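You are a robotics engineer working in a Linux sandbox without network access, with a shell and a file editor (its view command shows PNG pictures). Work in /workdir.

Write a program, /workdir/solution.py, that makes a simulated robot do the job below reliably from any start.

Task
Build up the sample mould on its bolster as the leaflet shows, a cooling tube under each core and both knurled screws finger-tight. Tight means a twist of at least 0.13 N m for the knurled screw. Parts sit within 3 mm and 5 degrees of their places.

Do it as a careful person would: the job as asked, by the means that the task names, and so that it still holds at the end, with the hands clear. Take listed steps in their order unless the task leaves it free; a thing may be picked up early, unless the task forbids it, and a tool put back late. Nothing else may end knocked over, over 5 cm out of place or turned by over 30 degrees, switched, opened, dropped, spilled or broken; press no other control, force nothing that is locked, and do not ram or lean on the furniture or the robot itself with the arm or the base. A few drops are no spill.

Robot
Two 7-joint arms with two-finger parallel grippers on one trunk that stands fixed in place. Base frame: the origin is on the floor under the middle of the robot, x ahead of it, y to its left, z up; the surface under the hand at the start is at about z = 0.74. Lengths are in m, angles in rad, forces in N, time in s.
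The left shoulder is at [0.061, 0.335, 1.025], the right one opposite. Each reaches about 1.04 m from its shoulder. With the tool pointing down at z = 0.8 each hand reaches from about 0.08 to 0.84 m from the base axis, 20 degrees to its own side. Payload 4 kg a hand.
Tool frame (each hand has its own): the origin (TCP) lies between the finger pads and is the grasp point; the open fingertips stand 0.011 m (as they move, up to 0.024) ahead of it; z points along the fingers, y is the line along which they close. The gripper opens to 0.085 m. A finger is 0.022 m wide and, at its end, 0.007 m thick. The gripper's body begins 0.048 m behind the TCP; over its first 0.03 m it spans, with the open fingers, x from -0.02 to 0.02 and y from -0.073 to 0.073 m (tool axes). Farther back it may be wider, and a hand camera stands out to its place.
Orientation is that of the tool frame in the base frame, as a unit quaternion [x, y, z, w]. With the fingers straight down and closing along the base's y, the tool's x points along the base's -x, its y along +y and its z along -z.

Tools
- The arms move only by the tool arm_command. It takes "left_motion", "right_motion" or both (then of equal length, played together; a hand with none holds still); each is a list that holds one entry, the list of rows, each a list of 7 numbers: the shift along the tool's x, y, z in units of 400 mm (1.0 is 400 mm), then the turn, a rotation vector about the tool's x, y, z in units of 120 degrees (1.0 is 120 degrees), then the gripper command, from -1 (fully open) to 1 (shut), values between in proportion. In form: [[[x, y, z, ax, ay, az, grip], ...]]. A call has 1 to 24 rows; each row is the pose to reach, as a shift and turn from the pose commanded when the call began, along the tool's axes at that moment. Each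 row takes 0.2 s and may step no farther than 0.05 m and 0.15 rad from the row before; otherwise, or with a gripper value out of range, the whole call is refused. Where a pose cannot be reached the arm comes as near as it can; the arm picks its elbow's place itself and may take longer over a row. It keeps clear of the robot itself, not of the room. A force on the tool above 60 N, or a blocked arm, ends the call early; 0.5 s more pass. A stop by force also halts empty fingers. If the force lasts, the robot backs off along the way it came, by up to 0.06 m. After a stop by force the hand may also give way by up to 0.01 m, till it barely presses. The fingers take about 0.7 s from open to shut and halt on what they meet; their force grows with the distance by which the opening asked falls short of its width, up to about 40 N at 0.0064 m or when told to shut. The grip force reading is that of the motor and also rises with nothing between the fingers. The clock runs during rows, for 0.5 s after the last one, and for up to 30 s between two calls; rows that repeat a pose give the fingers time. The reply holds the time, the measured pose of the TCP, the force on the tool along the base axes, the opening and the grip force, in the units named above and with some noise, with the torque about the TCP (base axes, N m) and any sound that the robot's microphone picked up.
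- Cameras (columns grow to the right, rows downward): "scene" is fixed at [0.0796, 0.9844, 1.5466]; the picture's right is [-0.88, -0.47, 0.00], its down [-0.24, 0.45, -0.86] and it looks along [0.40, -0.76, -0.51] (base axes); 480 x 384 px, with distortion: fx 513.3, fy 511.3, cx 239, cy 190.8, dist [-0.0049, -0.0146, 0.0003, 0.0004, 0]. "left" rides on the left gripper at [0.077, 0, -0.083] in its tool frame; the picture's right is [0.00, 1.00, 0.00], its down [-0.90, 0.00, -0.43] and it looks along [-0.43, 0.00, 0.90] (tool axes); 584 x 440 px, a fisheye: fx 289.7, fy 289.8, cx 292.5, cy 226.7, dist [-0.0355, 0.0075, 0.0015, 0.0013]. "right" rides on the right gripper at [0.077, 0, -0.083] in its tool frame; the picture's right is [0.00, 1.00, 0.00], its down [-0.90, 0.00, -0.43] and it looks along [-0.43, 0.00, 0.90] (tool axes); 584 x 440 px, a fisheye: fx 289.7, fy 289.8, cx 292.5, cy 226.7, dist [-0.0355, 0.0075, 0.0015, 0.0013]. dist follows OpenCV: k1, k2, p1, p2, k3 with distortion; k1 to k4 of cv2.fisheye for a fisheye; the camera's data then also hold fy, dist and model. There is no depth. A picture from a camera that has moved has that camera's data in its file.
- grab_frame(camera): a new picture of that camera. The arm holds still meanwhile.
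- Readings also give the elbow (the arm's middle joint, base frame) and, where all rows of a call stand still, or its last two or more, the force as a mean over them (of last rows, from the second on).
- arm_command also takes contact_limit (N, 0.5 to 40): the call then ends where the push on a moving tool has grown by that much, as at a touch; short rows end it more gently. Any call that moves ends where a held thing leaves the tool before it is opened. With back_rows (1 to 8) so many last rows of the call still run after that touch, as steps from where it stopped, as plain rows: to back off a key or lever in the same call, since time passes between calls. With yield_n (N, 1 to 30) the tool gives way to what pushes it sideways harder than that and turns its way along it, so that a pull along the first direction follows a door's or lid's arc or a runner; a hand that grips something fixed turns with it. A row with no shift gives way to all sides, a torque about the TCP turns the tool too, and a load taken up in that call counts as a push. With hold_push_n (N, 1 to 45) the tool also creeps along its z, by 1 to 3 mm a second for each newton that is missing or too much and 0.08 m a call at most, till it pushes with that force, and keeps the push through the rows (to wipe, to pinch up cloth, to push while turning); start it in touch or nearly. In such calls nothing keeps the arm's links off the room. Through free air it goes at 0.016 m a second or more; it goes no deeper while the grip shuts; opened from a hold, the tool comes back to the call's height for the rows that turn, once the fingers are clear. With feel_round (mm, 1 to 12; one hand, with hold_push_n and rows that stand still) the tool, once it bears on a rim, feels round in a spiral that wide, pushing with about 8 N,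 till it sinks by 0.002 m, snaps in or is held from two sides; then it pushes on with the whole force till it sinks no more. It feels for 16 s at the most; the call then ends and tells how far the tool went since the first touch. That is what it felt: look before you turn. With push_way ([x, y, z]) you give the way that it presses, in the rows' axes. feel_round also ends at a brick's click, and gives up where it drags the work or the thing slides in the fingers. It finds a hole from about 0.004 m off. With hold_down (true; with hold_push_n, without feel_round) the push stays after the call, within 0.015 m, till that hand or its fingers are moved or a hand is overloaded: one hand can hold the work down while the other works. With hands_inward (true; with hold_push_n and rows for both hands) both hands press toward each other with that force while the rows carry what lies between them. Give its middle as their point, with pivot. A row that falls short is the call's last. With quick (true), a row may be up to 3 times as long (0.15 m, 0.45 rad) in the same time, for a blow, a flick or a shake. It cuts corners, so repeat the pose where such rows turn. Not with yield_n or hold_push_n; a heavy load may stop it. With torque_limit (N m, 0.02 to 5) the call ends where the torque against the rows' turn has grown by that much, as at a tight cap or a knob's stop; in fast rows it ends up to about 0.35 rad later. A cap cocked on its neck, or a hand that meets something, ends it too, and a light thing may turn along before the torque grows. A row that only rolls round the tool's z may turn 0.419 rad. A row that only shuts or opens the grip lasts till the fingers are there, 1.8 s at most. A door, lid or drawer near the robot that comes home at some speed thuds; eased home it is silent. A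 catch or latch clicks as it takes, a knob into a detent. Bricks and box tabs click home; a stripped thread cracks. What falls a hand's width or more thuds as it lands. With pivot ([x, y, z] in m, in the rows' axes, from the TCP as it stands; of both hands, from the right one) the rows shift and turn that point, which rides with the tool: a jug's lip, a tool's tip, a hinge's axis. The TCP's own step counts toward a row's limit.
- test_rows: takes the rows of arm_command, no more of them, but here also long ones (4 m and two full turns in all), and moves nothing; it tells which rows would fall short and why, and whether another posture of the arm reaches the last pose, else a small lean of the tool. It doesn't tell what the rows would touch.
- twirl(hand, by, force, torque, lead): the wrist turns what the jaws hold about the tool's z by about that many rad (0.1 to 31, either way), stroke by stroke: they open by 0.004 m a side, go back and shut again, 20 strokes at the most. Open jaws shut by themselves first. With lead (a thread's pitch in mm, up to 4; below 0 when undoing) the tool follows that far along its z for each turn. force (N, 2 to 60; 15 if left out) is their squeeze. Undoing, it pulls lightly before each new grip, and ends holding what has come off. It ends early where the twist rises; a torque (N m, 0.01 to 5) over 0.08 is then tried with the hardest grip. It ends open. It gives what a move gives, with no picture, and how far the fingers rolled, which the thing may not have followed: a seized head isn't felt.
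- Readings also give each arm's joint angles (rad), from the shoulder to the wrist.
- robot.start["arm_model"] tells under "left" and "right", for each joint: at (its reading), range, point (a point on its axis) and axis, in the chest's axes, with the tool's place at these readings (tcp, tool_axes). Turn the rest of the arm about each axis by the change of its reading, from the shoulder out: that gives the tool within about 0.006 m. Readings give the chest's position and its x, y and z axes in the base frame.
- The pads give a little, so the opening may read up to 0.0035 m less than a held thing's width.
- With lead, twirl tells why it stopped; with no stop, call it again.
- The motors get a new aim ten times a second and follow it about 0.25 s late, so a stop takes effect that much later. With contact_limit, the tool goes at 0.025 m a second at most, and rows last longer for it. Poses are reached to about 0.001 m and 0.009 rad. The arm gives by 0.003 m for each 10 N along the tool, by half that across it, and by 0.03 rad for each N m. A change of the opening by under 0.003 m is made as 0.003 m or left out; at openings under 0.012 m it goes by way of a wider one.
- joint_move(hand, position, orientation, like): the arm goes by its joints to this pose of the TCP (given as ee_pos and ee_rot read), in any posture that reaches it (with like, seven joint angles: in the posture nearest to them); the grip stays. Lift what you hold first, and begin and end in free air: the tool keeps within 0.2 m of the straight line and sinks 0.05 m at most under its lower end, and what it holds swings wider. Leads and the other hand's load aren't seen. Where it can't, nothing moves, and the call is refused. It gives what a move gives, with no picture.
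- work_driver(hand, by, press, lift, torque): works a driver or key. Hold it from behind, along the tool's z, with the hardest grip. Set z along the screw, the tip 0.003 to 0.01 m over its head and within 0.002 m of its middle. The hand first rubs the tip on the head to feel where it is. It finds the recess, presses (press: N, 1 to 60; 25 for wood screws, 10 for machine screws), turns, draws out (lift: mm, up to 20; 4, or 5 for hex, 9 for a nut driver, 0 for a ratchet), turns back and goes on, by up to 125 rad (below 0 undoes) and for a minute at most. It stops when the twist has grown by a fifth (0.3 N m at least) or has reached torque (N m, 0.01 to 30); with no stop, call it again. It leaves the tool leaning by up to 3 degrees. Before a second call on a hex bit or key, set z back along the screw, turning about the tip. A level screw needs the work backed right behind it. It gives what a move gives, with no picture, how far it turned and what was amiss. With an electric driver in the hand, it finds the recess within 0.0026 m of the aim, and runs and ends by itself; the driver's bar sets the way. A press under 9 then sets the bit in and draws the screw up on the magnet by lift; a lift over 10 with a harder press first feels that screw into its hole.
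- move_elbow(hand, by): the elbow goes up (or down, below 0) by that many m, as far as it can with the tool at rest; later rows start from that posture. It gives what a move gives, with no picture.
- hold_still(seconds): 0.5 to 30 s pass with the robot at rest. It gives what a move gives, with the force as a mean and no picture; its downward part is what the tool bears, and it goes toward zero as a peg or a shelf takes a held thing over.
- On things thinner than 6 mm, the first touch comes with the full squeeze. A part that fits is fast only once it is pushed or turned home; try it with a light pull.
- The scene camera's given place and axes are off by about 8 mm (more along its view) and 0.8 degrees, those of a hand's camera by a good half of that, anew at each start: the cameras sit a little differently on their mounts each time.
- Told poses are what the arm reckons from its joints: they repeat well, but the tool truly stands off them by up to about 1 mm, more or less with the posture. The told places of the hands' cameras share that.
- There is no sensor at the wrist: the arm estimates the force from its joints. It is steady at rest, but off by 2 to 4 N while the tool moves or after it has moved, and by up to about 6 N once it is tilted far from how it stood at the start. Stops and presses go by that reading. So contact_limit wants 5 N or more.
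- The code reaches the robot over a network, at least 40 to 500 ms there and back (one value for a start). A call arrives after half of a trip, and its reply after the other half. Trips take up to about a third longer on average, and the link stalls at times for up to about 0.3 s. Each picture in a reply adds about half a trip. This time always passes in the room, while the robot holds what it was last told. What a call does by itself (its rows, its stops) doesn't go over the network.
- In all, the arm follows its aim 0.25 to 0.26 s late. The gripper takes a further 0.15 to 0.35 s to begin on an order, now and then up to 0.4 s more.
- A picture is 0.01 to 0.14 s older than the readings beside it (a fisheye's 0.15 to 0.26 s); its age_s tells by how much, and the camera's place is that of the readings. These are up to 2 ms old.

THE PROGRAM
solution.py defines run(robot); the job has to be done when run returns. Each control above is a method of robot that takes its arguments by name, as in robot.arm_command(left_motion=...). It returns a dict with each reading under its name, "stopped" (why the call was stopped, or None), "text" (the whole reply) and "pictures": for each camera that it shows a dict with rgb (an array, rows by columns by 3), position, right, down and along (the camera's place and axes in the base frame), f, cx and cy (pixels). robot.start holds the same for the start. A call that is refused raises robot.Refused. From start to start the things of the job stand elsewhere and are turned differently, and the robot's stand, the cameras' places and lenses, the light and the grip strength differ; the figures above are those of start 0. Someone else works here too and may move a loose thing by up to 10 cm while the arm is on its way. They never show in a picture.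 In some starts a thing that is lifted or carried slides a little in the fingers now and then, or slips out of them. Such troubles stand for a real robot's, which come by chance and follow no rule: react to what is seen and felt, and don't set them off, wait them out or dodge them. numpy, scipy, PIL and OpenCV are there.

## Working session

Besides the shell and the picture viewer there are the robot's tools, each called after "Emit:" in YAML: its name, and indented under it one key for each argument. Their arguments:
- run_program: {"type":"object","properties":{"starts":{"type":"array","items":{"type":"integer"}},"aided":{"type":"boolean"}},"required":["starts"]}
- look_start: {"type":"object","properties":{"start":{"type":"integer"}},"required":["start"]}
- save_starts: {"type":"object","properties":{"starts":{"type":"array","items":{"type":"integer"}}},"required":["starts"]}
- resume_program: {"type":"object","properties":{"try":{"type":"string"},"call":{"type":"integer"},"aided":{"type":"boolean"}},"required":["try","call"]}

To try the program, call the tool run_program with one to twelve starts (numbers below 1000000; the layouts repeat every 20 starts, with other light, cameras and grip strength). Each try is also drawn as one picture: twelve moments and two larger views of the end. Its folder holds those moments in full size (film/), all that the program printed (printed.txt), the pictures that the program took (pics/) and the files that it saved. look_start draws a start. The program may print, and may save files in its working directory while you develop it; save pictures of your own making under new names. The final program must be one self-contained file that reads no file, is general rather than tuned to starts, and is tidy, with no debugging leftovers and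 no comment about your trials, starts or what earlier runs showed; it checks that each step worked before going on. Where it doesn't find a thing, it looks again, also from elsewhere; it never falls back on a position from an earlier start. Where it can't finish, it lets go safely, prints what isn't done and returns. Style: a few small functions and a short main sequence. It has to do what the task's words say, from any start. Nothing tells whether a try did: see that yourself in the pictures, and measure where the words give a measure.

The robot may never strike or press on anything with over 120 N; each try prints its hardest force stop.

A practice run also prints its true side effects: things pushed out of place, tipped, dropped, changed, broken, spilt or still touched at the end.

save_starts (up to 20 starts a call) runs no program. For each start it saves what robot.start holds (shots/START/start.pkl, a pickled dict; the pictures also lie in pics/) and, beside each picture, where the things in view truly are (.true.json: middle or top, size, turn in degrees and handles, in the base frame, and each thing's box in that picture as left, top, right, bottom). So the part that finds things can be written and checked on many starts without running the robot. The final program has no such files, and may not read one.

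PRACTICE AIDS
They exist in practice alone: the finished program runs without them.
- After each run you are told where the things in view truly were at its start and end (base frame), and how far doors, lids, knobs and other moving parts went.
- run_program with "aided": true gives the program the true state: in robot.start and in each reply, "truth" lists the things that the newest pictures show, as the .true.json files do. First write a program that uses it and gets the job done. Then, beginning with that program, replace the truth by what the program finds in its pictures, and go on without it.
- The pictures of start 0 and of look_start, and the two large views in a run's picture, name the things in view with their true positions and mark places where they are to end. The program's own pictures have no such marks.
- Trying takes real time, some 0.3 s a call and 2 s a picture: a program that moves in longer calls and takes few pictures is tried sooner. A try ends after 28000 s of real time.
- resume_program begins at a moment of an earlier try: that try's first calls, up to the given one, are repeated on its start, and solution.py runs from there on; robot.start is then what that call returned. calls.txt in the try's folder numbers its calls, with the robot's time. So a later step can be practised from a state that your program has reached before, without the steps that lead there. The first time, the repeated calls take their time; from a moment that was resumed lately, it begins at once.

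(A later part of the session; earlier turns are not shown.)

```bash
cd /workdir && cat src/p6_*.py
```

```text
# ------------------------------------------------------------------ the bench

TURNS = np.array([0, .8, -.8, 1.6, -1.6])       # headings to try for a look, from the arm's own
AROUND = np.array([(.2, .5), (-.45, 0), (.2, -.5)])     # slants of three looks from all round
SHARP = .4                                      # edge strength from which a part counts as seen


class Bench:
    """What is known of the things on the bench, and the arms that work there."""

    def __init__(self, robot):
        self.arms = [Arm(robot, 'left'), Arm(robot, 'right')]
        self.bolster, self.leaflet, self.surveys, self.certain = None, None, 0, False
        self.racks, self.loose, self.seated = [], [], []
        self.overview, self.top_views = [], []      # earlier views of bench and bolster, to tell what is new

    def arm_beside(self, point):
        return self.arms[int(point[1] < 0)]

    def fixtures(self):
        """The solids of all but the loose parts."""
        solids = [FLOOR, *self.racks] + [solid for part in self.seated for solid in part.solids()]
        if self.bolster is not None:
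            solids += bolster_solids(self.bolster)
        if self.leaflet is not None:
            solids += leaflet_solids(self.leaflet)
        return solids

    def solids(self, *without):
        return np.array(self.fixtures() + [s for part in self.loose if part not in without for s in part.solids()])

    def ceiling(self):
        """A height that is safely over all but the leaflet, even if a lost part stands on the bolster."""
        tops = [part.hull()[:, 2].max() for part in self.loose + self.seated]
        return max([DECK] + tops + [DECK + KINDS[name].height for name in self.lost()]) + .018

    def free_seats(self, name):
        seats = [standing(name, placed(self.bolster, xy, 0), self.bolster[2] + np.pi / 2, DECK + KINDS[name].home)
                 for xy in KINDS[name].seats]
        taken = [part.middle for part in self.seated if part.name == name]
        return [seat for seat in seats if all(np.linalg.norm(seat.middle - middle) > .02 for middle in taken)]

    def lost(self):
        """The kinds of which not all parts are accounted for, the longest first."""
        names = [part.name for part in self.loose + self.seated + [arm.load for arm in self.arms] if part]
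        kinds = [name for name, kind in KINDS.items() if names.count(name) < len(kind.seats)]
        return sorted(kinds, key=lambda name: -KINDS[name].height)

    def on_bolster(self, part):
        return floor_under(bolster_solids(self.bolster), part.middle) == DECK

    def bounds(self):
        return BENCH + self.bolster[:2] + [(-.03, -.02), (0, .02)]

    def sift(self, views, parts):
        """Prepares views of the bench so that the bolster, the leaflet and these parts are left out."""
        hulls = [part.hull() for part in parts] + ([] if self.leaflet is None else [leaflet_hull(self.leaflet)])
        return [view.ignore_bolster(self.bolster).ignore(hulls) for view in views]

    def has_room(self, part):
        """Whether the part can be where it seems: resting on the bench, and not inside something else."""
        offset = part.middle[:2] - self.bolster[:2]
        return (((BENCH[0] < offset) & (offset < BENCH[1])).all()
                and abs(part.bottom - floor_under(self.fixtures(), part.middle)) < .005
                and distances(part.middle[None], self.solids()).min() > .003)

    def take_stock(self, views):
        """Finds the leaflet, the racks and the loose parts on the bench anew in these views."""
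        self.leaflet, self.loose = None, list(filter(self.on_bolster, self.loose))
        self.leaflet = spot_leaflet(self.sift(views, self.loose + self.seated), self.bolster)
        self.racks, rated = spot_racks(self.sift(views, []), *self.bounds()), []
        for colour, guess in spot_parts(views, *self.bounds(), self.lost()):
            if self.has_room(guess):
                nearest = sorted(views, key=lambda view: np.linalg.norm(view.pose.p - guess.middle))[:6]
                showing = [view for view in nearest if sample(view.clear, view.project(guess.hull()[None])).min() > .99]
                part, edges = fit_edges(guess, showing[:3] or nearest[:1], self.solids(), .005, LEVEL)
                rated.append((colour + 2 * edges.sum() / max(len(edges), 2), part))
        for score, part in sorted(rated, key=lambda pair: -pair[0]):
            if score > 1.25 and part.name in self.lost() and self.has_room(part):
                self.loose.append(part)

    def shows_stranger(self, views, point):
        """Whether the views show, close to the point, a thing that is not known to be there."""
        points, maps = level_map(self.sift(views, self.loose + self.seated), point[:2] - .08, point[:2] + .08, TABLE + .01)
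        offset = points[..., :2] - self.bolster[:2]
        on_bench = ((BENCH[0] + .02 < offset) & (offset < BENCH[1] - .04)).all(-1)
        unknown = distances(points.reshape(-1, 3), near(self.solids()[1:], point, .2)).min(0, initial=1) > .012
        return ndimage.binary_erosion((sum(maps) > .6) & on_bench & unknown.reshape(on_bench.shape), np.ones((4, 4))).any()


def hover(bench, arm, pose):
    """The pose raised until hand and load are over everything, and leaning if the arm is too short."""
    pose = pose.raised(max(0, bench.ceiling() - pose.apply(arm.shape())[:, 2].min()))
    if arm.posture(pose) is None:
        return Pose(pose.p, turned(-.07 * rot_z(arm.azimuth(pose.p))[:, 1]) @ pose.R)
    return pose


def clearest(bench, arm, goal, way_by):
    """The least detour, up and toward the shoulder, that keeps the hand clear on its way to the goal."""
    if arm.posture(goal) is None:
        raise Trouble('a pose is out of reach')
    shape, solids, rooms = arm.shape(), bench.solids(), []
    detours = np.outer((0, .03, .07, .13, .22), UP + .6 * unit(arm.shoulder - (arm.pose.p + goal.p) / 2))
    for detour in detours:
        rooms.append(min((clearances(pose.apply(shape), solids, 1).min() for pose in way_by(detour)), default=-1))
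        if rooms[-1] > .009:
            break
    return detours[np.argmax(rooms)]


def carry(bench, arm, goal):
    """Goes to the goal gently and nearly straight, the wrist turning the way that it can."""
    def split(pose, joints):
        lean = Rotation.align_vectors(pose.R[:, 2], -UP)[0].as_rotvec()
        heading, spin = bearing(turned(-lean) @ pose.R[:, 0]) - arm.azimuth(pose.p), -joints[6] * arm.senses[6]
        return np.r_[pose.p, lean, spin + (heading - spin + np.pi) % (2 * np.pi) - np.pi]

    def course(detour, count=24):
        points = np.linspace(split(arm.pose, arm.joints), split(goal, arm.posture(goal)), count + 1)
        points[:, :3] += np.outer(np.sin(np.linspace(0, np.pi, count + 1)), detour)
        return [hover(bench, arm, Pose(x[:3], turned(x[3:6]) @ facing(x[6] + arm.azimuth(x[:3])))) for x in points[1:]]

    detour = clearest(bench, arm, goal, course)
    steps = [a.inverse() @ b for a, b in pairwise(course(detour))]
    pace = max(max(np.linalg.norm(step.p) / .02, np.linalg.norm(turn_of(step.R)) / .075) for step in steps)
    if stopped := arm.follow(course(detour, int(24 * pace) + 3)):
        raise Trouble(stopped)
    if abs(goal.apply(arm.shape()) - arm.pose.apply(arm.shape())).max() > .012:
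        raise Trouble('the arm fell short')


def travel(bench, arm, goal):
    """Takes the empty hand to the goal by the joints, or else as if it carried something."""
    def halts(detour):
        midway = arm.forward((arm.joints + arm.posture(goal)) / 2)
        return [Pose(midway.p + detour, midway.R), goal] if detour.any() else [goal]

    def course(detour):
        joints = [arm.joints] + [arm.posture(pose) for pose in halts(detour)]
        legs = pairwise(joints) if all(angles is not None for angles in joints) else []
        return [arm.forward(angles) for a, b in legs for angles in np.linspace(a, b, int(abs(b - a).max() / .1) + 6)[1:-1]]

    try:
        for pose in halts(clearest(bench, arm, goal, course)):
            if stopped := arm.jump(pose):
                raise Trouble(stopped)
    except Refusal:
        carry(bench, arm, goal)


def park(bench, arm):
    pose = Pose(arm.shoulder + rot_z(1.5 * arm.sign) @ (.33, 0, .05), facing(1.5 * arm.sign))
    if np.linalg.norm(arm.pose.p - pose.p) > .02:
        travel(bench, arm, pose)


def make_way(bench, arm):
    park(bench, bench.arms[arm is bench.arms[0]])


def vantage(bench, arm, eye, headings, tilts):
    """A clear pose of the tool that brings its camera to the eye or a little above it; None if there is none."""
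    for R in (facing(heading, np.radians(tilt)) for heading, tilt in product(headings, tilts)):
        pose = hover(bench, arm, Pose(eye - R @ LENS, R))
        if arm.posture(pose) is not None and clearances(pose.apply(arm.shape()), bench.solids(), 1).min() > .012:
            return pose


def look_from(bench, arm, poses):
    make_way(bench, arm)
    views = []
    for pose in filter(None, poses):
        travel(bench, arm, pose)
        views.append(arm.look(pose))
    return [view.classify(bench.bolster) for view in views] if bench.bolster is not None else views


def look_again(bench, earlier):
    """Views from the places from which the earlier ones were taken."""
    return [view for old in earlier for view in look_from(bench, old.arm, [old.stand])]


def look_down(bench, arm, eyes):
    """Views from those of the places to which the arm can bring its camera."""
    return look_from(bench, arm, [vantage(bench, arm, eye, arm.azimuth(eye) + TURNS, (5, 15, 25, 35, 45)) for eye in eyes])


def look_at(bench, arm, point, headings, slants, height=.14):
    """Close views of the point from places over it (ahead, left), with one of these headings if that can be done."""
    height = max(height, bench.ceiling() + .095 - point[2])
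    for heading in (*headings, *arm.azimuth(point) + TURNS):
        poses = [vantage(bench, arm, point + height * rot_z(heading) @ (ahead, left, 1), [heading],
                         np.arange(max(0, -55 * ahead), 50, 12)) for ahead, left in slants]
        if all(poses):
            return look_from(bench, arm, poses)
    raise Trouble('a place cannot be looked at')


def find_bolster(bench, robot):
    """The rough pose of the bolster, from the first pictures or else from new ones."""
    score, pose = spot_bolster([View(robot.start['pictures'][arm.side]) for arm in bench.arms])
    for x, y in product((.45, .6), (.1, -.1, .3, -.3)):
        if score > .45:
            return pose
        eye = np.array([x, y, 1.15])
        score, pose = spot_bolster(look_down(bench, bench.arm_beside(eye), [eye]))
    raise Trouble('the bolster was not found')


def measure_bolster(bench):
    """Calibrates each hand's camera on the bolster, which also gives its exact pose."""
    poses = []
    for arm in bench.arms:
        views = look_down(bench, arm, placed(bench.bolster, SQUARE * (.1, .1), 1.115))
        middle = placed(bench.bolster, (0, 0), .92)
        middle -= rot_z(arm.azimuth(middle))[:, 0] * max(0, np.hypot(*(middle - arm.shoulder)[:2]) - .68)
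        for heading in arm.azimuth(middle) + np.array([-2.1, -.7, .7, 2.1]):
            eye = middle + facing(heading) @ LENS
            views += look_from(bench, arm, [vantage(bench, arm, eye, (heading, *arm.azimuth(eye) + TURNS), [0])])
        arm.mount, pose, misfit = calibrate(views, bench.bolster)
        if misfit > .4:
            raise Trouble('the cameras could not be calibrated')
        poses.append(pose)
    bench.bolster = np.mean(poses, 0)
    for arm, pose in zip(bench.arms, poses):
        arm.bias[:2] = (pose - bench.bolster)[:2]


def survey(bench):
    """Looks the whole bench over, each time from somewhat different places."""
    shift = rot_z(2.4 * bench.surveys)[:2, 0] * .04 * (bench.surveys > 0)
    views = []
    for arm in bench.arms[::-1]:
        places = [(x, y * arm.sign) for i, x in enumerate((-.15, .01, .17)) for y in (.46, .27, .08)[::(-1) ** i]]
        views += look_down(bench, arm, placed(bench.bolster, places + shift, 1.115))
    bench.take_stock(views)
    bench.surveys += 1
    return bench.sift(views, bench.loose)


def look_at_bolster(bench):
    middle = placed(bench.bolster, (0, 0), DECK + .04)
    return look_at(bench, bench.arm_beside(middle), middle, [bench.bolster[2]], AROUND * .85, .18)


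def top_of(part):
    return np.r_[part.middle[:2], part.hull()[:, 2].max()]


def inspect(bench, arm, part, heading):
    """Close views of the part, and the part as they show it; None if it is not there."""
    if part.lying:
        along = sorted(bearing(part.axis) + np.array([0, np.pi]), key=lambda way: -np.cos(way - heading))
        views = look_at(bench, arm, top_of(part), along, [(0, .5), (0, 0), (0, -.5)])
    else:
        views = look_at(bench, arm, top_of(part), [heading], [(0, .3), (0, -.3)])
    found, score = measure(part, views, bench.solids(part), floor_under(bench.fixtures(), part.middle))
    return views, found if score > SHARP or bench.on_bolster(part) else None


def sits(bench, seat, views):
    """Whether the views show the part that has come to the seat to be upright and down in it."""
    part, _ = measure(seat, views, bench.solids(), TABLE)
    off = part.at(seat.kind.height) - seat.at(seat.kind.height) - views[0].arm.bias
    return np.hypot(*off[:2]) < .0025 and -.006 < off[2] < .0025


def find_stray(bench, name, views, low, high):
    """Looks from close by at what the views show to be new and like the part; true if that is the part."""
    solids = bench.solids()
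    cloud = Cloud(name, views, low, high, bench.bolster, solids)
    seats = [seat for seat in bench.free_seats(name) if cloud.fill(seat.middle, seat.pose.R) > FILLED / 2]
    if not (guesses := cloud.guesses() + seats):
        return False
    bench.loose.append(guesses[0])
    try:
        close = look_at(bench, bench.arm_beside(guesses[0].middle), top_of(guesses[0]), [], [*AROUND, (0, 0)])
    finally:
        bench.loose.pop()
    part = cloud.pick([guess for guess in guesses if np.linalg.norm(guess.middle - guesses[0].middle) < .07], close, solids)
    part, score = measure(part, close, solids, floor_under(bench.fixtures(), part.middle))
    for seat in seats:
        if np.linalg.norm(part.middle - seat.middle) < .006 and not part.lying and sits(bench, seat, close):
            bench.seated.append(seat)
            bench.top_views = look_again(bench, bench.top_views)
            return True
    if score > SHARP or bench.on_bolster(part):
        bench.loose.append(part)
    return part in bench.loose


def search_bolster(bench):
    """Looks on and beside the bolster for the lost parts."""
    views = [view.keep_news(old) for view, old in zip(look_again(bench, bench.top_views), bench.top_views)]
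    for view in views:
        view.ignore(part.hull() for part in bench.loose)
    for name in bench.lost():
        find_stray(bench, name, views, bench.bolster[:2] - (.15, .19), bench.bolster[:2] + (.15, .19))


def shows(views, part):
    """Whether the views show the colours of the part at its place."""
    points = part.middle + probes(part.name)[0][:150] @ part.pose.R.T
    nearest = sorted(views, key=lambda view: np.linalg.norm(view.pose.p - part.middle))[:6]
    shares = np.array([sample(view.telling, view.project(points[None]))[0] for view in nearest])
    colours = np.array([sample(view.classes, view.project(points[None]))[0] for view in nearest])
    shades = colours[..., :PALE] if part.kind.colour < PALE else colours[..., PALE:]
    return (shades.sum(-1) * shares).sum() > .35 * shares.sum()


def search_bench(bench):
    """Sees which parts have left their places on the bench, and looks for the lost ones in any pose."""
    views = bench.sift(look_again(bench, bench.overview), bench.seated)
    bench.loose = [part for part in bench.loose if bench.on_bolster(part) or shows(views, part)]
    views = [view.keep_news(old) for view, old in zip(views, bench.overview)]
    for name in bench.lost():
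        while name in bench.lost() and find_stray(bench, name, bench.sift(views, bench.loose), *bench.bounds()):
            pass
```

```bash
cd /workdir && cat src/p7_*.py src/z_spy.py src/z_drop.py; cat dbg2.py lg2.py ed.py u11.py
```

```text
# ------------------------------------------------------------------ the job

def rise(bench, arm):
    arm.slide(hover(bench, arm, arm.pose))


def let_go(bench, arm):
    """Opens the fingers just enough, lifts the hand clear and opens them wide."""
    arm.grip(min(arm.width + RELEASE + MM, OPEN))
    arm.load = None
    rise(bench, arm)
    arm.grip(OPEN)


def holds(move):
    return abs(move.arm.width - move.width) < .003


def check_grip(move):
    if not holds(move):
        raise Trouble(f'the {move.part.kind.title} is not in the fingers')


def reach_for(bench, arm, pose, opening):
    """Brings the open fingers down on both sides of a part."""
    make_way(bench, arm)
    arm.grip(opening)
    travel(bench, arm, hover(bench, arm, pose))
    if arm.slide(pose, step=.004, contact_limit=8) and arm.pose.p[2] > pose.p[2] + .002:
        raise Trouble('the fingers met something on their way down')


def pick_up(bench, move):
    arm = move.arm
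    reach_for(bench, arm, move.pick, move.width + APPROACH)
    arm.grip(0)
    bench.loose.remove(move.part)
    bench.certain = False
    check_grip(move)
    arm.load = Part(move.part.name, move.pick.inverse() @ move.part.pose)
    rise(bench, arm)
    check_grip(move)


def lower(move, place):
    """Lowers the held part till it bears; true if it has come down as far as it should."""
    move.arm.slide(move.arm.pose.raised(place.p[2] - .003 - move.arm.pose.p[2]), step=.002, contact_limit=6)
    check_grip(move)
    return move.arm.pose.p[2] < place.p[2] + .007


def set_down(bench, move, place):
    """Puts the held part down on the bench."""
    carry(bench, move.arm, hover(bench, move.arm, place))
    move.arm.slide(place.raised(.02))
    lower(move, place)
    let_go(bench, move.arm)


def insert(bench, move):
    """Eases the held part into its seat, feeling for the hole if it lands on the rim."""
    arm, kind, place = move.arm, move.part.kind, Pose(move.place.p + move.arm.bias, move.place.R)
    carry(bench, arm, hover(bench, arm, place))
    arm.slide(place.raised(kind.rim - kind.home - kind.early + .007))
    for _ in range(4):
        if lower(move, place):
            return let_go(bench, arm)
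        arm.slide(arm.pose, hold_push_n=12, feel_round=4, push_way=(-UP @ arm.pose.R).tolist())
    raise Trouble(f'the {kind.title} did not go in')


def confirm(bench, seat):
    """Sees that the part sits in its seat, and keeps the views to tell what changes on the bolster."""
    views = look_again(bench, bench.top_views)
    if not sits(bench, seat, views):
        raise Trouble(f'the {seat.kind.title} does not sit in its place')
    bench.seated.append(seat)
    bench.top_views = views


def shift(bench, move):
    """Does the move; if that fails with the part still in the fingers, puts it back."""
    pick_up(bench, move)
    try:
        if move.seats:
            return insert(bench, move)
        set_down(bench, move, move.place)
        bench.loose.append(move.goal)
    except Trouble:
        if holds(move):
            rise(bench, move.arm)
            set_down(bench, move, move.pick)
        raise


def next_move(bench, seat):
    """The best move toward filling the seat, planned from a close look at the part that it takes."""
    seen = []
    while move := plan(bench, seat, seen):
        if move.part in seen:
            return move
        views, part = inspect(bench, move.arm, move.part, bearing(move.pick.R[:, 0]))
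        bench.loose.remove(move.part)
        if part is None:
            raise Trouble(f'a {move.part.kind.title} is no longer where it was')
        bench.loose.append(part)
        seen.append(part)
        if not bench.certain and bench.shows_stranger(views, part.middle):
            raise Trouble('something has been moved')
    raise Trouble(f'no {seat.kind.title} is found where it can be gripped')


def recover(bench, afresh):
    """Frees the hands and finds out where things are now."""
    for arm in bench.arms:
        if arm.opening < OPEN:
            let_go(bench, arm)
    bench.loose = [part for part in bench.loose if not bench.on_bolster(part)]
    if bench.lost():
        search_bolster(bench)
        if not bench.lost() and not afresh:
            return
    search_bench(bench)
    if bench.lost() or afresh:
        survey(bench)
        bench.certain = True


def persist(bench, step, title):
    """Repeats a step until it tells that it is done, and recovers from its setbacks."""
    setbacks, upset = 0, False
    for _ in range(40):
        try:
            if upset:
                recover(bench, afresh=setbacks % 4 == 0)
                upset = False
            if step():
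                return
        except Trouble as trouble:
            print('Setback:', trouble)
            setbacks, upset = setbacks + 1, True
            if setbacks == 10:
                break
    raise Trouble(f'gave up on the {title}')


def install(bench, name):
    """Brings a part of the kind into a free seat, or a step nearer to it; true once all are filled."""
    for seat in bench.free_seats(name)[:1]:
        move = next_move(bench, seat)
        shift(bench, move)
        if move.seats:
            confirm(bench, seat)
    return not bench.free_seats(name)


def tighten(bench, screw):
    """Twirls a screw that stands in its hole down until it is tight, and sees that it is down."""
    head = screw.at(.0245 + fingertip(screw.kind.width))
    arm = min(bench.arms, key=lambda arm: np.linalg.norm(head - arm.shoulder))
    reach_for(bench, arm, Pose(head + arm.bias, facing(arm.azimuth(head))), screw.kind.width + .008)
    tight = any('twist' in (arm.call('twirl', hand=arm.side, by=31, force=15, torque=.25, lead=1.5) or '') for _ in range(4))
    rise(bench, arm)
    arm.grip(OPEN)
    bench.top_views = look_again(bench, bench.top_views)
    bench.seated.remove(screw)
    down = sits(bench, screw.raised(-THREAD), bench.top_views)
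    bench.seated.append(screw.raised(-THREAD) if tight and down else screw)
    if not (tight and down):
        raise Trouble('a knurled screw did not get tight')
    return True


def run(robot):
    bench = Bench(robot)
    try:
        bench.bolster = find_bolster(bench, robot)
        measure_bolster(bench)
        bench.overview = survey(bench)
        bench.top_views = look_at_bolster(bench)
        for name, kind in KINDS.items():
            persist(bench, partial(install, bench, name), kind.title)
            for screw in [part for part in bench.seated if part.name == name == 'screw']:
                persist(bench, partial(tighten, bench, screw), kind.title)
    except Trouble as trouble:
        print('Not done:', trouble)
    for arm in bench.arms:
        park(bench, arm)


# ---- development wrapper
import time as _time, pickle as _pickle, traceback as _tb
_log = open('log.txt', 'w'); _ev = []; _S = {'truth': [], 'pic': -1, 't': 0, 'n': 0}
def L(*a): print(f"[{_S['n']} {_S['t']:.0f}s]", *a, file=_log, flush=True)
def _r(x, k=1e3, d=1): return np.round(np.asarray(x, float) * k, d).tolist()
_NM = {'brass cooling tube': 'tube', 'mould core': 'core', 'bronze stripper ring': 'ring', 'keeper bar': 'keeper', 'copper sprue puller': 'puller', 'thick guide pillar': 'thick', 'thin guide pillar': 'thin', 'knurled screw': 'screw'}
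def _true(part):
    ts = [t for t in _S['truth'] if _NM.get(t['name']) == part.name]
    if not ts: return ''
    t = min(ts, key=lambda t: np.linalg.norm(t['centre'] - part.middle))
    return f"err {_r(part.middle - t['centre'])} tilt {t.get('tilt')}" if np.linalg.norm(t['centre'] - part.middle) < .06 else ''
def _deg(x): return round(float(np.degrees(np.arccos(np.clip(x, -1, 1)))))
def _pack(views):
    return [dict(png=cv2.imencode('.png', np.uint8(v.rgb))[1], p=v.pose.p, R=v.pose.R, focal=v.focal, centre=v.centre, dist=v.dist, bias=v.arm.bias.copy()) for v in views]
def _pp(p): return p and (p.name, p.pose.p, p.pose.R)
def _state(b): return dict(n=_S['n'], truth=_S['truth'], bolster=b.bolster, leaflet=b.leaflet, racks=list(b.racks), loose=[_pp(p) for p in b.loose], seated=[_pp(p) for p in b.seated])
class _Spy:
    def __init__(s, robot): s._r = robot; s.start = robot.start; s.Refused = robot.Refused
    def __getattr__(s, name):
        def call(**kw):
            try: r = _S.get('hook', lambda f, n, kw: f(**kw))(getattr(s._r, name), name, kw)
            except s._r.Refused as e:
                L('REFUSED', name, str(e)[:100], {k: _r(v, 1, 2) for k, v in kw.items() if k in ('position', 'like')}, _S.get('joints')); raise
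            _S['n'] += 1; _S['t'] = r.get('t', _S['t'])
            if r.get('truth') and r.get('pictures'): _S['truth'] = r['truth']
            side = kw.get('hand') or ('left' if 'left_motion' in kw else 'right' if 'right_motion' in kw else None)
            _S['joints'] = [r.get(k + '_joint angles') for k in ('left', 'right')]
            opts = {k: v for k, v in kw.items() if k not in ('hand', 'position', 'orientation', 'like', 'left_motion', 'right_motion', 'push_way')}
            if side and (opts or r.get('stopped')):
                L('   ', name, side[0], opts, _r(r[side + '_ee_pos']), 'F', r[side + '_force'], 'w', r[side + '_grip_width'], '|', (r.get('stopped') or '')[:90])
            extra = [l for l in r['text'].split('\n') if any(w in l for w in ('sound', 'thud', 'crack', 'click', 'short', 'rolled', 'went since'))]
            if extra: L('       ', ' '.join(extra)[:200])
            return r
        return call
def _wrap(name, after=None, before=None):
    f = globals()[name]
    def g(*a, **k):
        if before: before(*a, **k)
        t = _time.process_time(); r = f(*a, **k); _S['cpu'] = _time.process_time() - t
        if after: after(r, *a, **k)
        return r
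    globals()[name] = g
_wrap('best_fit', lambda r, *a: _S.setdefault('fits', []).append(r))
def _fits(): return _r([f[1] for f in _S.pop('fits', [])], 1, 2)
def _ins(r, bench, arm, part, heading):
    views, found = r
    if found: L('inspect', part.name, 'shift', _r(found.middle - part.middle), 'lean', _deg(found.axis[2]), _fits(), _true(found))
    else: L('inspect', part.name, 'NOT FOUND', _r(part.middle), _fits(), _true(part))
    if part.lying or not found or part.bottom > TABLE + .005: _ev.append(dict(_state(bench), tag='inspect', part=_pp(part), found=_pp(found), views=_pack(views)))
_wrap('inspect', _ins, lambda *a: _S.pop('fits', None))
_wrap('measure', lambda r, *a: _S.__setitem__('measured', r))
def _sits(r, bench, seat, views):
    p, sc = _S['measured']; h = seat.kind.height
    L('sits', r, seat.name, _r(p.at(h) - seat.at(h) - views[0].arm.bias), _fits(), _true(seat))
    if not r or seat.name in ('core', 'thick', 'thin'): _ev.append(dict(_state(bench), tag='sits', ok=r, part=_pp(seat), views=_pack(views)))
_wrap('sits', _sits, lambda *a: _S.pop('fits', None))
_wrap('look_at', lambda r, *a: _S.__setitem__('close', r))
_guesses = Cloud.guesses
def _g(c):
    r = _guesses(c); _S['guess'] = r and (len(r), round(float(c.fill(r[0].middle, r[0].pose.R)), 2), _r(r[0].middle, d=0)); return r
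Cloud.guesses = _g
def _stray(r, bench, name, views, low, high):
    m = _S.get('measured'); where = 'deck' if len(views) < 6 else 'bench'
    L('stray', where, name, r, 'guess', _S['guess'], *(('at', _r(m[0].middle, d=0), 'lean', _deg(m[0].axis[2]), _fits(), _true(m[0])) if m else ()), 'cpu', round(_S['cpu']))
    _ev.append(dict(_S['state'], truth=_S['truth'], tag='stray', where=where, name=name, ok=r, found=m and _pp(m[0]), views=_pack(views), before=_pack(_S['olds']) if where == 'deck' else None, close=_pack(_S['close'] or [])))
_wrap('find_stray', _stray, lambda b, *a: _S.update(state=_state(b), olds=b.top_views, close=None, measured=None, fits=[]))
_wrap('shows', lambda r, v, p: r or L('gone', p.name, _r(p.middle, d=0), _true(p)))
_plan = plan
def plan(bench, seat, seen):
    r = _plan(bench, seat, seen)
    if r is None: _ev.append(dict(_state(bench), tag='noplan', part=_pp(seat)))
    return r
_wrap('calibrate', lambda r, *a: L('calibrate', _r(r[0]), _r(r[1]), round(r[2], 2)))
_take = Bench.take_stock
def _take_stock(b, views):
    _take(b, views)
    if b.surveys < 2: _ev.append(dict(_state(b), tag='survey', views=_pack(views)))
Bench.take_stock = _take_stock
_wrap('survey', lambda r, b: L('survey', f"cpu {_S['cpu']:.0f}", 'missing', b.lost(), 'lying', [(p.name, _r(p.middle, d=0)) for p in b.loose if p.lying], 'bolster', _r(b.bolster, d=0)))
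_wrap('pick_up', before=lambda b, m: L('PICK', m.part.name, m.arm.side, 'cost %.2f' % m.cost, 'at', _r(m.pick.p), 'tilt', _deg(-m.pick.R[2, 2]), 'head', _r(bearing(m.pick.R[:, 0]), 57.3, 0), '->', _r(m.place.p), _deg(-m.place.R[2, 2]), _r(bearing(m.place.R[:, 0]), 57.3, 0), 'w', _r(m.width)))
_wrap('check_grip', before=lambda m: holds(m) or L('    width', m.arm.width))
def _carried(r, bench, arm, goal):
    e = goal.inverse() @ arm.pose; dev = arm.joints - arm.posture(goal)
    if np.linalg.norm(e.p) > .003 or abs(dev).max() > .5: L('    carried', _r(e.p), _r(turn_of(e.R)), 'joints off', _r(dev, 1, 1))
_carry = carry
def carry(bench, arm, goal):
    try: _carry(bench, arm, goal)
    finally:
        e = goal.inverse() @ arm.pose
        if np.linalg.norm(e.p) > .004 or np.linalg.norm(turn_of(e.R)) > .02: L('    carried', _r(e.p), _r(turn_of(e.R)), 'joints', _r(arm.joints, 1, 1), _r(arm.posture(goal), 1, 1))
_print = print
def print(*a, **k):
    if 'file' not in k: L('PRINT', *a)
    _print(*[str(x)[:70] for x in a] if 'file' not in k else a, **k)
_sv = survey
def survey(b):
    if b.surveys >= _S.get('max_surveys', 3): raise SystemError('too many surveys')
    return _sv(b)
_run = run
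def run(robot):
    try: _run(_Spy(robot))
    except Exception:
        L(_tb.format_exc()); _print(_tb.format_exc()[-60:])
    finally:
        _print('calls', _S['n'], 't', _S['t'], 'cpu', round(_time.process_time())); _pickle.dump(_ev, open('ev.pkl', 'wb'))


_rng = None
def _hook(f, name, kw):
    global _rng
    key = next((k for k in kw if k.endswith('_motion')), None)
    if _S.get('drop') is None or not key: return f(**kw)
    rows = kw[key][0]
    if _S['drop'] >= len(rows): _S['drop'] -= len(rows); return f(**kw)
    k = min(_S.pop('drop'), 17); rows = [list(r) for r in rows[:k + 3]]; rows += [list(rows[-1]) for _ in range(k + 5 - len(rows))]
    for r in rows[k:]: r[6] = max(-1., 1 - 2 * (_S['width'] + .008) / OPEN)
    r = f(**dict(kw, **{key: [rows]})); r = f(**{key: [[[0.] * 6 + [1.]]]}); L('FORCED DROP', _r(r[key.split('_')[0] + '_ee_pos'], d=0))
    return dict(r, stopped='forced drop')
_S['hook'] = _hook
_carry0 = carry
def carry(bench, arm, goal):
    global _rng
    _rng = _rng or np.random.default_rng(int(bench.bolster[0] * 1e7))
    if arm.load is not None and _rng.random() < _ODDS:
        far = np.linalg.norm(goal.p - arm.pose.p) / .02 + 3
        _S.update(drop=int(far * _rng.random() ** .7), width=float(arm.width))
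    try: _carry0(bench, arm, goal)
    finally: _S.pop('drop', None)
_ODDS = .3
import time,sys,re,os
for f in ('p1_model','p2_vision','p3_fit','p4_arm','p5_plan','p6_bench'): exec(open(f'/workdir/src/{f}.py').read())
import util; from util import start,truth,save,sheet,lab,pickle,json,glob,Image,all_truth
NM={'brass cooling tube':'tube','mould core':'core','bronze stripper ring':'ring','keeper bar':'keeper','copper sprue puller':'puller','thick guide pillar':'thick','thin guide pillar':'thin','knurled screw':'screw'}
class Rb: pass
def new_bench(n=0):
    r=Rb(); r.start=start(n%20); return Bench(r)
def run_views(run,a,b):
    cal=[json.loads(m) for m in re.findall(r'calibrate (\[.*?\]) ',open(run+'/log.txt').read())]; V=[]
    for f in sorted(glob.glob(run+'/pics/*.png')):
        k,side=os.path.basename(f)[:-4].split('_')
        if a<=int(k)<=b and side!='scene':
            d=json.load(open(f[:-4]+'.json')); d['rgb']=np.array(Image.open(f).convert('RGB'))
            V.append(View(d,np.array(cal[side=='right'])*1e-3)); V[-1].k=int(k)
    return V
def ev_view(d):
    if 'png' in d: d=dict(d,rgb=cv2.imdecode(d['png'],-1))
    v=View(dict(rgb=d['rgb'],right=d['R'][:,0],down=d['R'][:,1],along=d['R'][:,2],position=d['p'],f=d['focal'][0],fy=d['focal'][1],cx=d['centre'][0],cy=d['centre'][1],dist=d['dist'])); return v
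def draw(view,part,solids,half=40,px=320,c=None):
    s=px/2/half; c=view.project(part.middle if c is None else c)
    im=cv2.warpAffine(np.uint8(view.rgb),np.float32([[s,0,(half-c[0])*s],[0,s,(half-c[1])*s]]),(px,px),flags=cv2.INTER_CUBIC)
    if solids is not None:
        for u in view.project(visible_edges(part,view,solids)[0]): cv2.circle(im,tuple(np.int32(np.rint((u-c+half)*s))),0,(255,0,255),2)
    return im
def topmap(solids,c,half=.1,px=320,pts=None):
    g=grid(c[:2]-half,c[:2]+half,2*half/px,TABLE)[::-1,::-1]; S=np.array(solids)[1:]
    d=distances(g.reshape(-1,3),S); h=np.where(d<0,S[:,6:7],TABLE).max(0).reshape(g.shape[:2])
    im=cv2.applyColorMap(np.uint8(np.clip((h-TABLE)/.1,0,1)**.6*255),cv2.COLORMAP_VIRIDIS)[...,::-1].copy()
    if pts is not None:
        for p in pts: cv2.circle(im,(int((c[1]+half-p[1])/2/half*px),int((c[0]+half-p[0])/2/half*px)),1,(255,0,0),-1)
    return im[:px,:px]

def P(t): return t and Part(t[0],Pose(t[1],t[2]))
def events(pat,tag=None):
    for run in sorted(glob.glob('/workdir/runs/'+pat)):
        for e in pickle.load(open(run+'/ev.pkl','rb')):
            if tag in (None,e['tag']): e['run']=run.split('/')[-1].replace('_start','/'); yield e
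def ev_bench(e):
    B=new_bench(); B.bolster,B.leaflet,B.racks=e['bolster'],e['leaflet'],e['racks']; B.loose=[P(t) for t in e['loose']]; B.seated=[P(t) for t in e['seated']]; return B
import sys,glob,lg
pat=sys.argv[1]; a=int(sys.argv[2]) if len(sys.argv)>2 else 0; b=int(sys.argv[3]) if len(sys.argv)>3 else 10**9
for d in sorted(glob.glob('runs/'+pat)):
    print('==',d[5:]); L=[l for l in open(d+'/log.txt') if l.startswith('[')]; trouble=False; last=None
    for l in L:
        n=int(l[1:].split()[0])
        if 'PICK' in l and not trouble: last=l
        if any(w in l for w in ('PRINT','FORCED','REFUSED')):
            if last and a<=n<=b: print(lg.short(last)[:90])
            last=None; trouble=True
        skip=any(w in l for w in ('went since','Setback: forced','contact_limit','calibrate','rolled','thud','carried')) 
        if trouble and not skip and a<=n<=b: print(lg.short(l)[:140])
        if 'sits True' in l: trouble=False
def sub(f,*pairs):
    p=f'/workdir/src/{f}.py'; s=open(p).read()
    for a,b in zip(pairs[::2],pairs[1::2]):
        assert s.count(a)>=1,(f,a[:60]); s=s.replace(a,b)
    open(p,'w').write(s)
def swap(f,start,end,new):
    p=f'/workdir/src/{f}.py'; s=open(p).read(); a=s.index(start); b=s.index(end,a+1) if end else len(s)
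    open(p,'w').write(s[:a]+new+s[b:])
exec(open('dbg2.py').read())
# usage: pattern n1 n2 ... : close views of stray / inspect / sits events
ims=[]
for spec in sys.argv[1:]:
    pat,ns=spec.split(':'); ns=list(map(int,ns.split(',')))
    for e in events(pat):
        if e['tag'] in('stray','inspect','sits') and min(abs(e['n']-n) for n in ns)<=(14 if e['tag']=='stray' else 0) and (e['tag']!='stray' or any(0<=n-e['n']<=14 for n in ns)):
            V=[ev_view(d) for d in (e.get('close') or e['views'])][:4]; p=P(e.get('found') or e.get('part')); B=ev_bench(e)
            if p is None: continue
            S=np.array(B.fixtures())
            row=[lab(draw(v,p,S,75 if p.name!='keeper' else 170,300),f"{e['run']} {e['n']} {e['tag']} {p.name}") for v in V]
            ims+=row+[row[0]*0]*(4-len(row))
sheet(ims,'look',4)
```

```bash
cd /workdir && ls runs | tail -20 && python lg2.py '016_*' | head -120
```

```text
014_start2
014_start3
014_start4
014_start5
014_start6
014_start7
014_start8
014_start9
015_start10
015_start11
015_start12
015_start13
015_start14
015_start15
015_start16
015_start17
015_start18
015_start19
016_start3
016_start4
== 016_start3
[122] PICK tube left cost 0.07 at [612 325 795] tilt 12 head 0 -> [653 -19.5 823] 12 -45 w
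[130] PRINT the cooling tube is not in the fingers
[155] stray deck tube True guess (30 0.58 [663 -30 795]) at [663 -30 794] lean 71 [0.58 0.72] err [0.7 1 -0.1] tilt 68 cpu 7
[164] inspect tube shift [0.1 -0.1 -0] lean 73 [0.53 0.7] err [0.8 1 -0.1] tilt 68
[164] PICK tube right cost 0.65 at [667 -33.9 819] tilt 2 head 143 -> [609 -487 768] 17 -40 w 10
[183] inspect tube shift [-0.1 0.3 0] lean 0 [0.78 0.78] err [0.4 -0.2 0] tilt 0
[183] PICK tube left cost 0.07 at [779 309 795] tilt 12 head 0 -> [653 -19.5 823] 12 -45 w 10
[188] l [779 309 902] w 0 | the held thing left the tool
[188] width 0
[188] PRINT the cooling tube is not in the fingers
[201] stray deck tube False guess [] cpu 2
[256] gone thin [749 -332 784]
[256] gone core [734 5 766]
[269] stray bench thin True guess (30 0.46 [732 -88 779]) at [733 -90 776] lean 170 [0.44 0.43] cpu 23
[281] stray bench core False guess (8 0.07 [741 -81 756]) at [746 -84 763] lean 29 [0.36 0.39] err [10.6 4.4 -2.6] tilt 0 cpu 17
[294] stray bench tube True guess (30 0.66 [782 310 765]) at [784 310 765] lean 0 [0.77 0.77] err [0.9 0 0] tilt 0 cpu 20
[350] survey missing [] lying [(tube [624 -496 746]) (screw [558 -564 750]) (screw [668 -245 750])]
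[356] inspect tube shift [-0 -0.2 0] lean 0 [0.78 0.79] err [0.8 0.4 0] tilt 0
[356] PICK tube left cost 0.07 at [778 310 795] tilt 12 head 0 -> [653 -19.5 823] 12 -45 w 10
[377] sits True tube [-0.2 -0.2 0.6] [0.79 0.79] err [1 0.9 0] tilt 0
[384] PICK tube left cost 0.14 at [713 202 795] tilt 24 head 0 -> [649 -108 823] 24 -45 w 
[389] FORCED DROP [660 -57 902]
[390] l [659 -57 902] w 0 | forced drop
[415] stray deck tube True guess (30 0.61 [646 -35 795]) at [645 -35 797] lean 81 [0.61 0.69] err [1.4 0.8 -0.5] tilt 80 cpu 6
[424] inspect tube shift [-0.1 0 0.1] lean 80 [0.62 0.71] err [1.3 0.8 -0.4] tilt 80
[424] PICK tube right cost 0.11 at [618 -40.5 818] tilt 54 head 11 -> [681 -300 795] 26 90 w 10
[443] inspect tube shift [1.8 1 0] lean 0 [0.78 0.78] err [1.8 0.9 0] tilt 0
[443] PICK tube right cost 0.01 at [682 -316 793] tilt 0 head -0 -> [657 -115 821] 0 15 w 10
[448] FORCED DROP [670 -207 899]
[449] r [669 -207 899] w 0 | forced drop
[473] stray deck tube True guess (30 0.49 [761 -212 755]) at [770 -220 746] lean 92 [0.55 0.55] err [3.3 16 0.1] tilt 93 cpu 10
[528] gone thin [749 -331 784]
[528] gone screw [668 -245 750]
[541] stray bench thin False guess (30 0.26 [654 -324 761]) at [651 -326 744] lean 0 [0.4 0.46] cpu 20
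[553] stray bench screw True guess (30 0.52 [661 -329 754]) at [661 -328 750] lean 90 [0.58 0.58] cpu 18
[608] survey missing [] lying [(tube [769 -235 746]) (tube [624 -495 746]) (screw [560 -563 750]) (screw [661 -328 750])]
[614] inspect tube shift [-0.2 -0.1 0] lean 0 [0.78 0.78] err [1 -0.3 0] tilt 0
[614] PICK tube left cost 0.19 at [608 205 795] tilt 12 head -15 -> [653 -111 823] 12 -45 w 10
[635] sits True tube [0.3 -0.2 -1.3] [0.79 0.79] err [1 0.9 0] tilt 0
[691] PICK tube right cost 1.44 at [749 -236 766] tilt 30 head 7 -> [607 -511 766] 30 52 w
[696] PRINT the cooling tube is not in the fingers
[720] stray deck tube True guess (30 0.33 [764 -186 766]) at [780 -204 738] lean 154 [0.58 0.7] err [6.3 16.1 -8.1] tilt 93 cpu 8
[720] PRINT no cooling tube is found where it can be gripped
[775] gone thin [749 -332 784]
[788] stray bench thin True guess (1 0.17 [745 -330 804]) at [748 -332 784] lean 0 [0.53 0.53] cpu 13
[788] PRINT no cooling tube is found where it can be gripped
[843] gone thin [748 -332 784]
[843] stray bench thin False guess [] cpu 15
[843] Traceback (most recent call last):
== 016_start4
[257] PICK core right cost 0.08 at [646 -96.5 787] tilt 0 head 15 -> [556 -22.6 827] 0 30 
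[262] FORCED DROP [556 -22 893]
[263] r [556 -22.3 892] w 0 | forced drop
[287] stray deck core False guess (30 0.36 [647 -81 763]) at [632 -94 771] lean 0 [0.3 0.3] err [-24 -4.1 16.5] tilt 95 cpu 10
[342] gone thin [633 -441 784]
[355] stray bench thin True guess (30 0.39 [653 -88 759]) at [650 -81 759] lean 51 [0.4 0.4] cpu 27
[367] stray bench core False guess (30 0.11 [670 -107 766]) at [668 -96 778] lean 0 [0.35 0.36] err [11.8 -6.1 23] tilt 95 cpu 23
[422] survey missing [] lying [(screw [345 -448 750]) (screw [309 -378 750]) (core [656 -88 756])]
[428] inspect core shift [-0.2 -0.5 0] lean 0 [0.62 0.62] err [0.9 0.8 -0.5] tilt 0
[428] PICK core left cost 0.08 at [448 275 787] tilt 0 head -15 -> [556 -22.6 827] 0 -30 w 25.5
[449] sits True core [0.9 -0.3 -1.8] [0.4 0.42] err [0.6 1.4 -0.5] tilt 0
[456] PICK core left cost 0.13 at [736 248 788] tilt 12 head 0 -> [554 -110 828] 12 -60 w 
[461] FORCED DROP [650 76 899]
[462] l [650 75.7 898] w 0 | forced drop
[488] stray deck core False guess (5 0.12 [593 101 867]) at [601 83 865] lean 0 [0.18 0.21] cpu 3
[544] gone thin [633 -441 784]
[556] stray bench thin False guess (30 0.41 [616 171 762]) at [614 176 761] lean 50 [0.36 0.37] cpu 22
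[568] stray bench core True guess (30 0.5 [619 170 759]) at [620 169 755] lean 95 [0.51 0.51] err [0.6 0.6 -0.2] tilt 95 cpu 17
[624] survey missing [] lying [(screw [345 -448 750]) (screw [313 -377 750]) (core [657 -89 756]) (core [619 170 756])]
[631] inspect core shift [-0.6 -0.5 0] lean 0 [0.63 0.63] err [0.5 0.9 -0.5] tilt 0
[631] PICK core right cost 0.14 at [335 269 787] tilt 0 head 60 -> [556 -114 827] 0 30 w 25.5
[636] FORCED DROP [476 23 896]
[637] r [476 23.3 896] w 0 | forced drop
[649] stray deck core False guess [] cpu 2
[704] gone thin [633 -441 784]
[704] stray bench thin False guess [] cpu 15
[704] stray bench core False guess [] cpu 15
[704] Traceback (most recent call last):
```

View /workdir/start0/pics/000_scene.png

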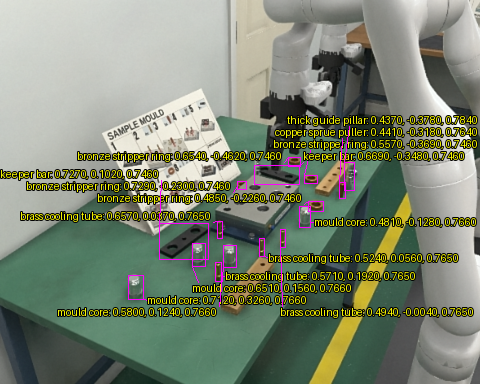

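```bash
cd /workdir && export OMP_NUM_THREADS=1 OPENBLAS_NUM_THREADS=1 && python u11.py 016_start4:287,367 016_start3:473,720
```

```text
(no output)
```

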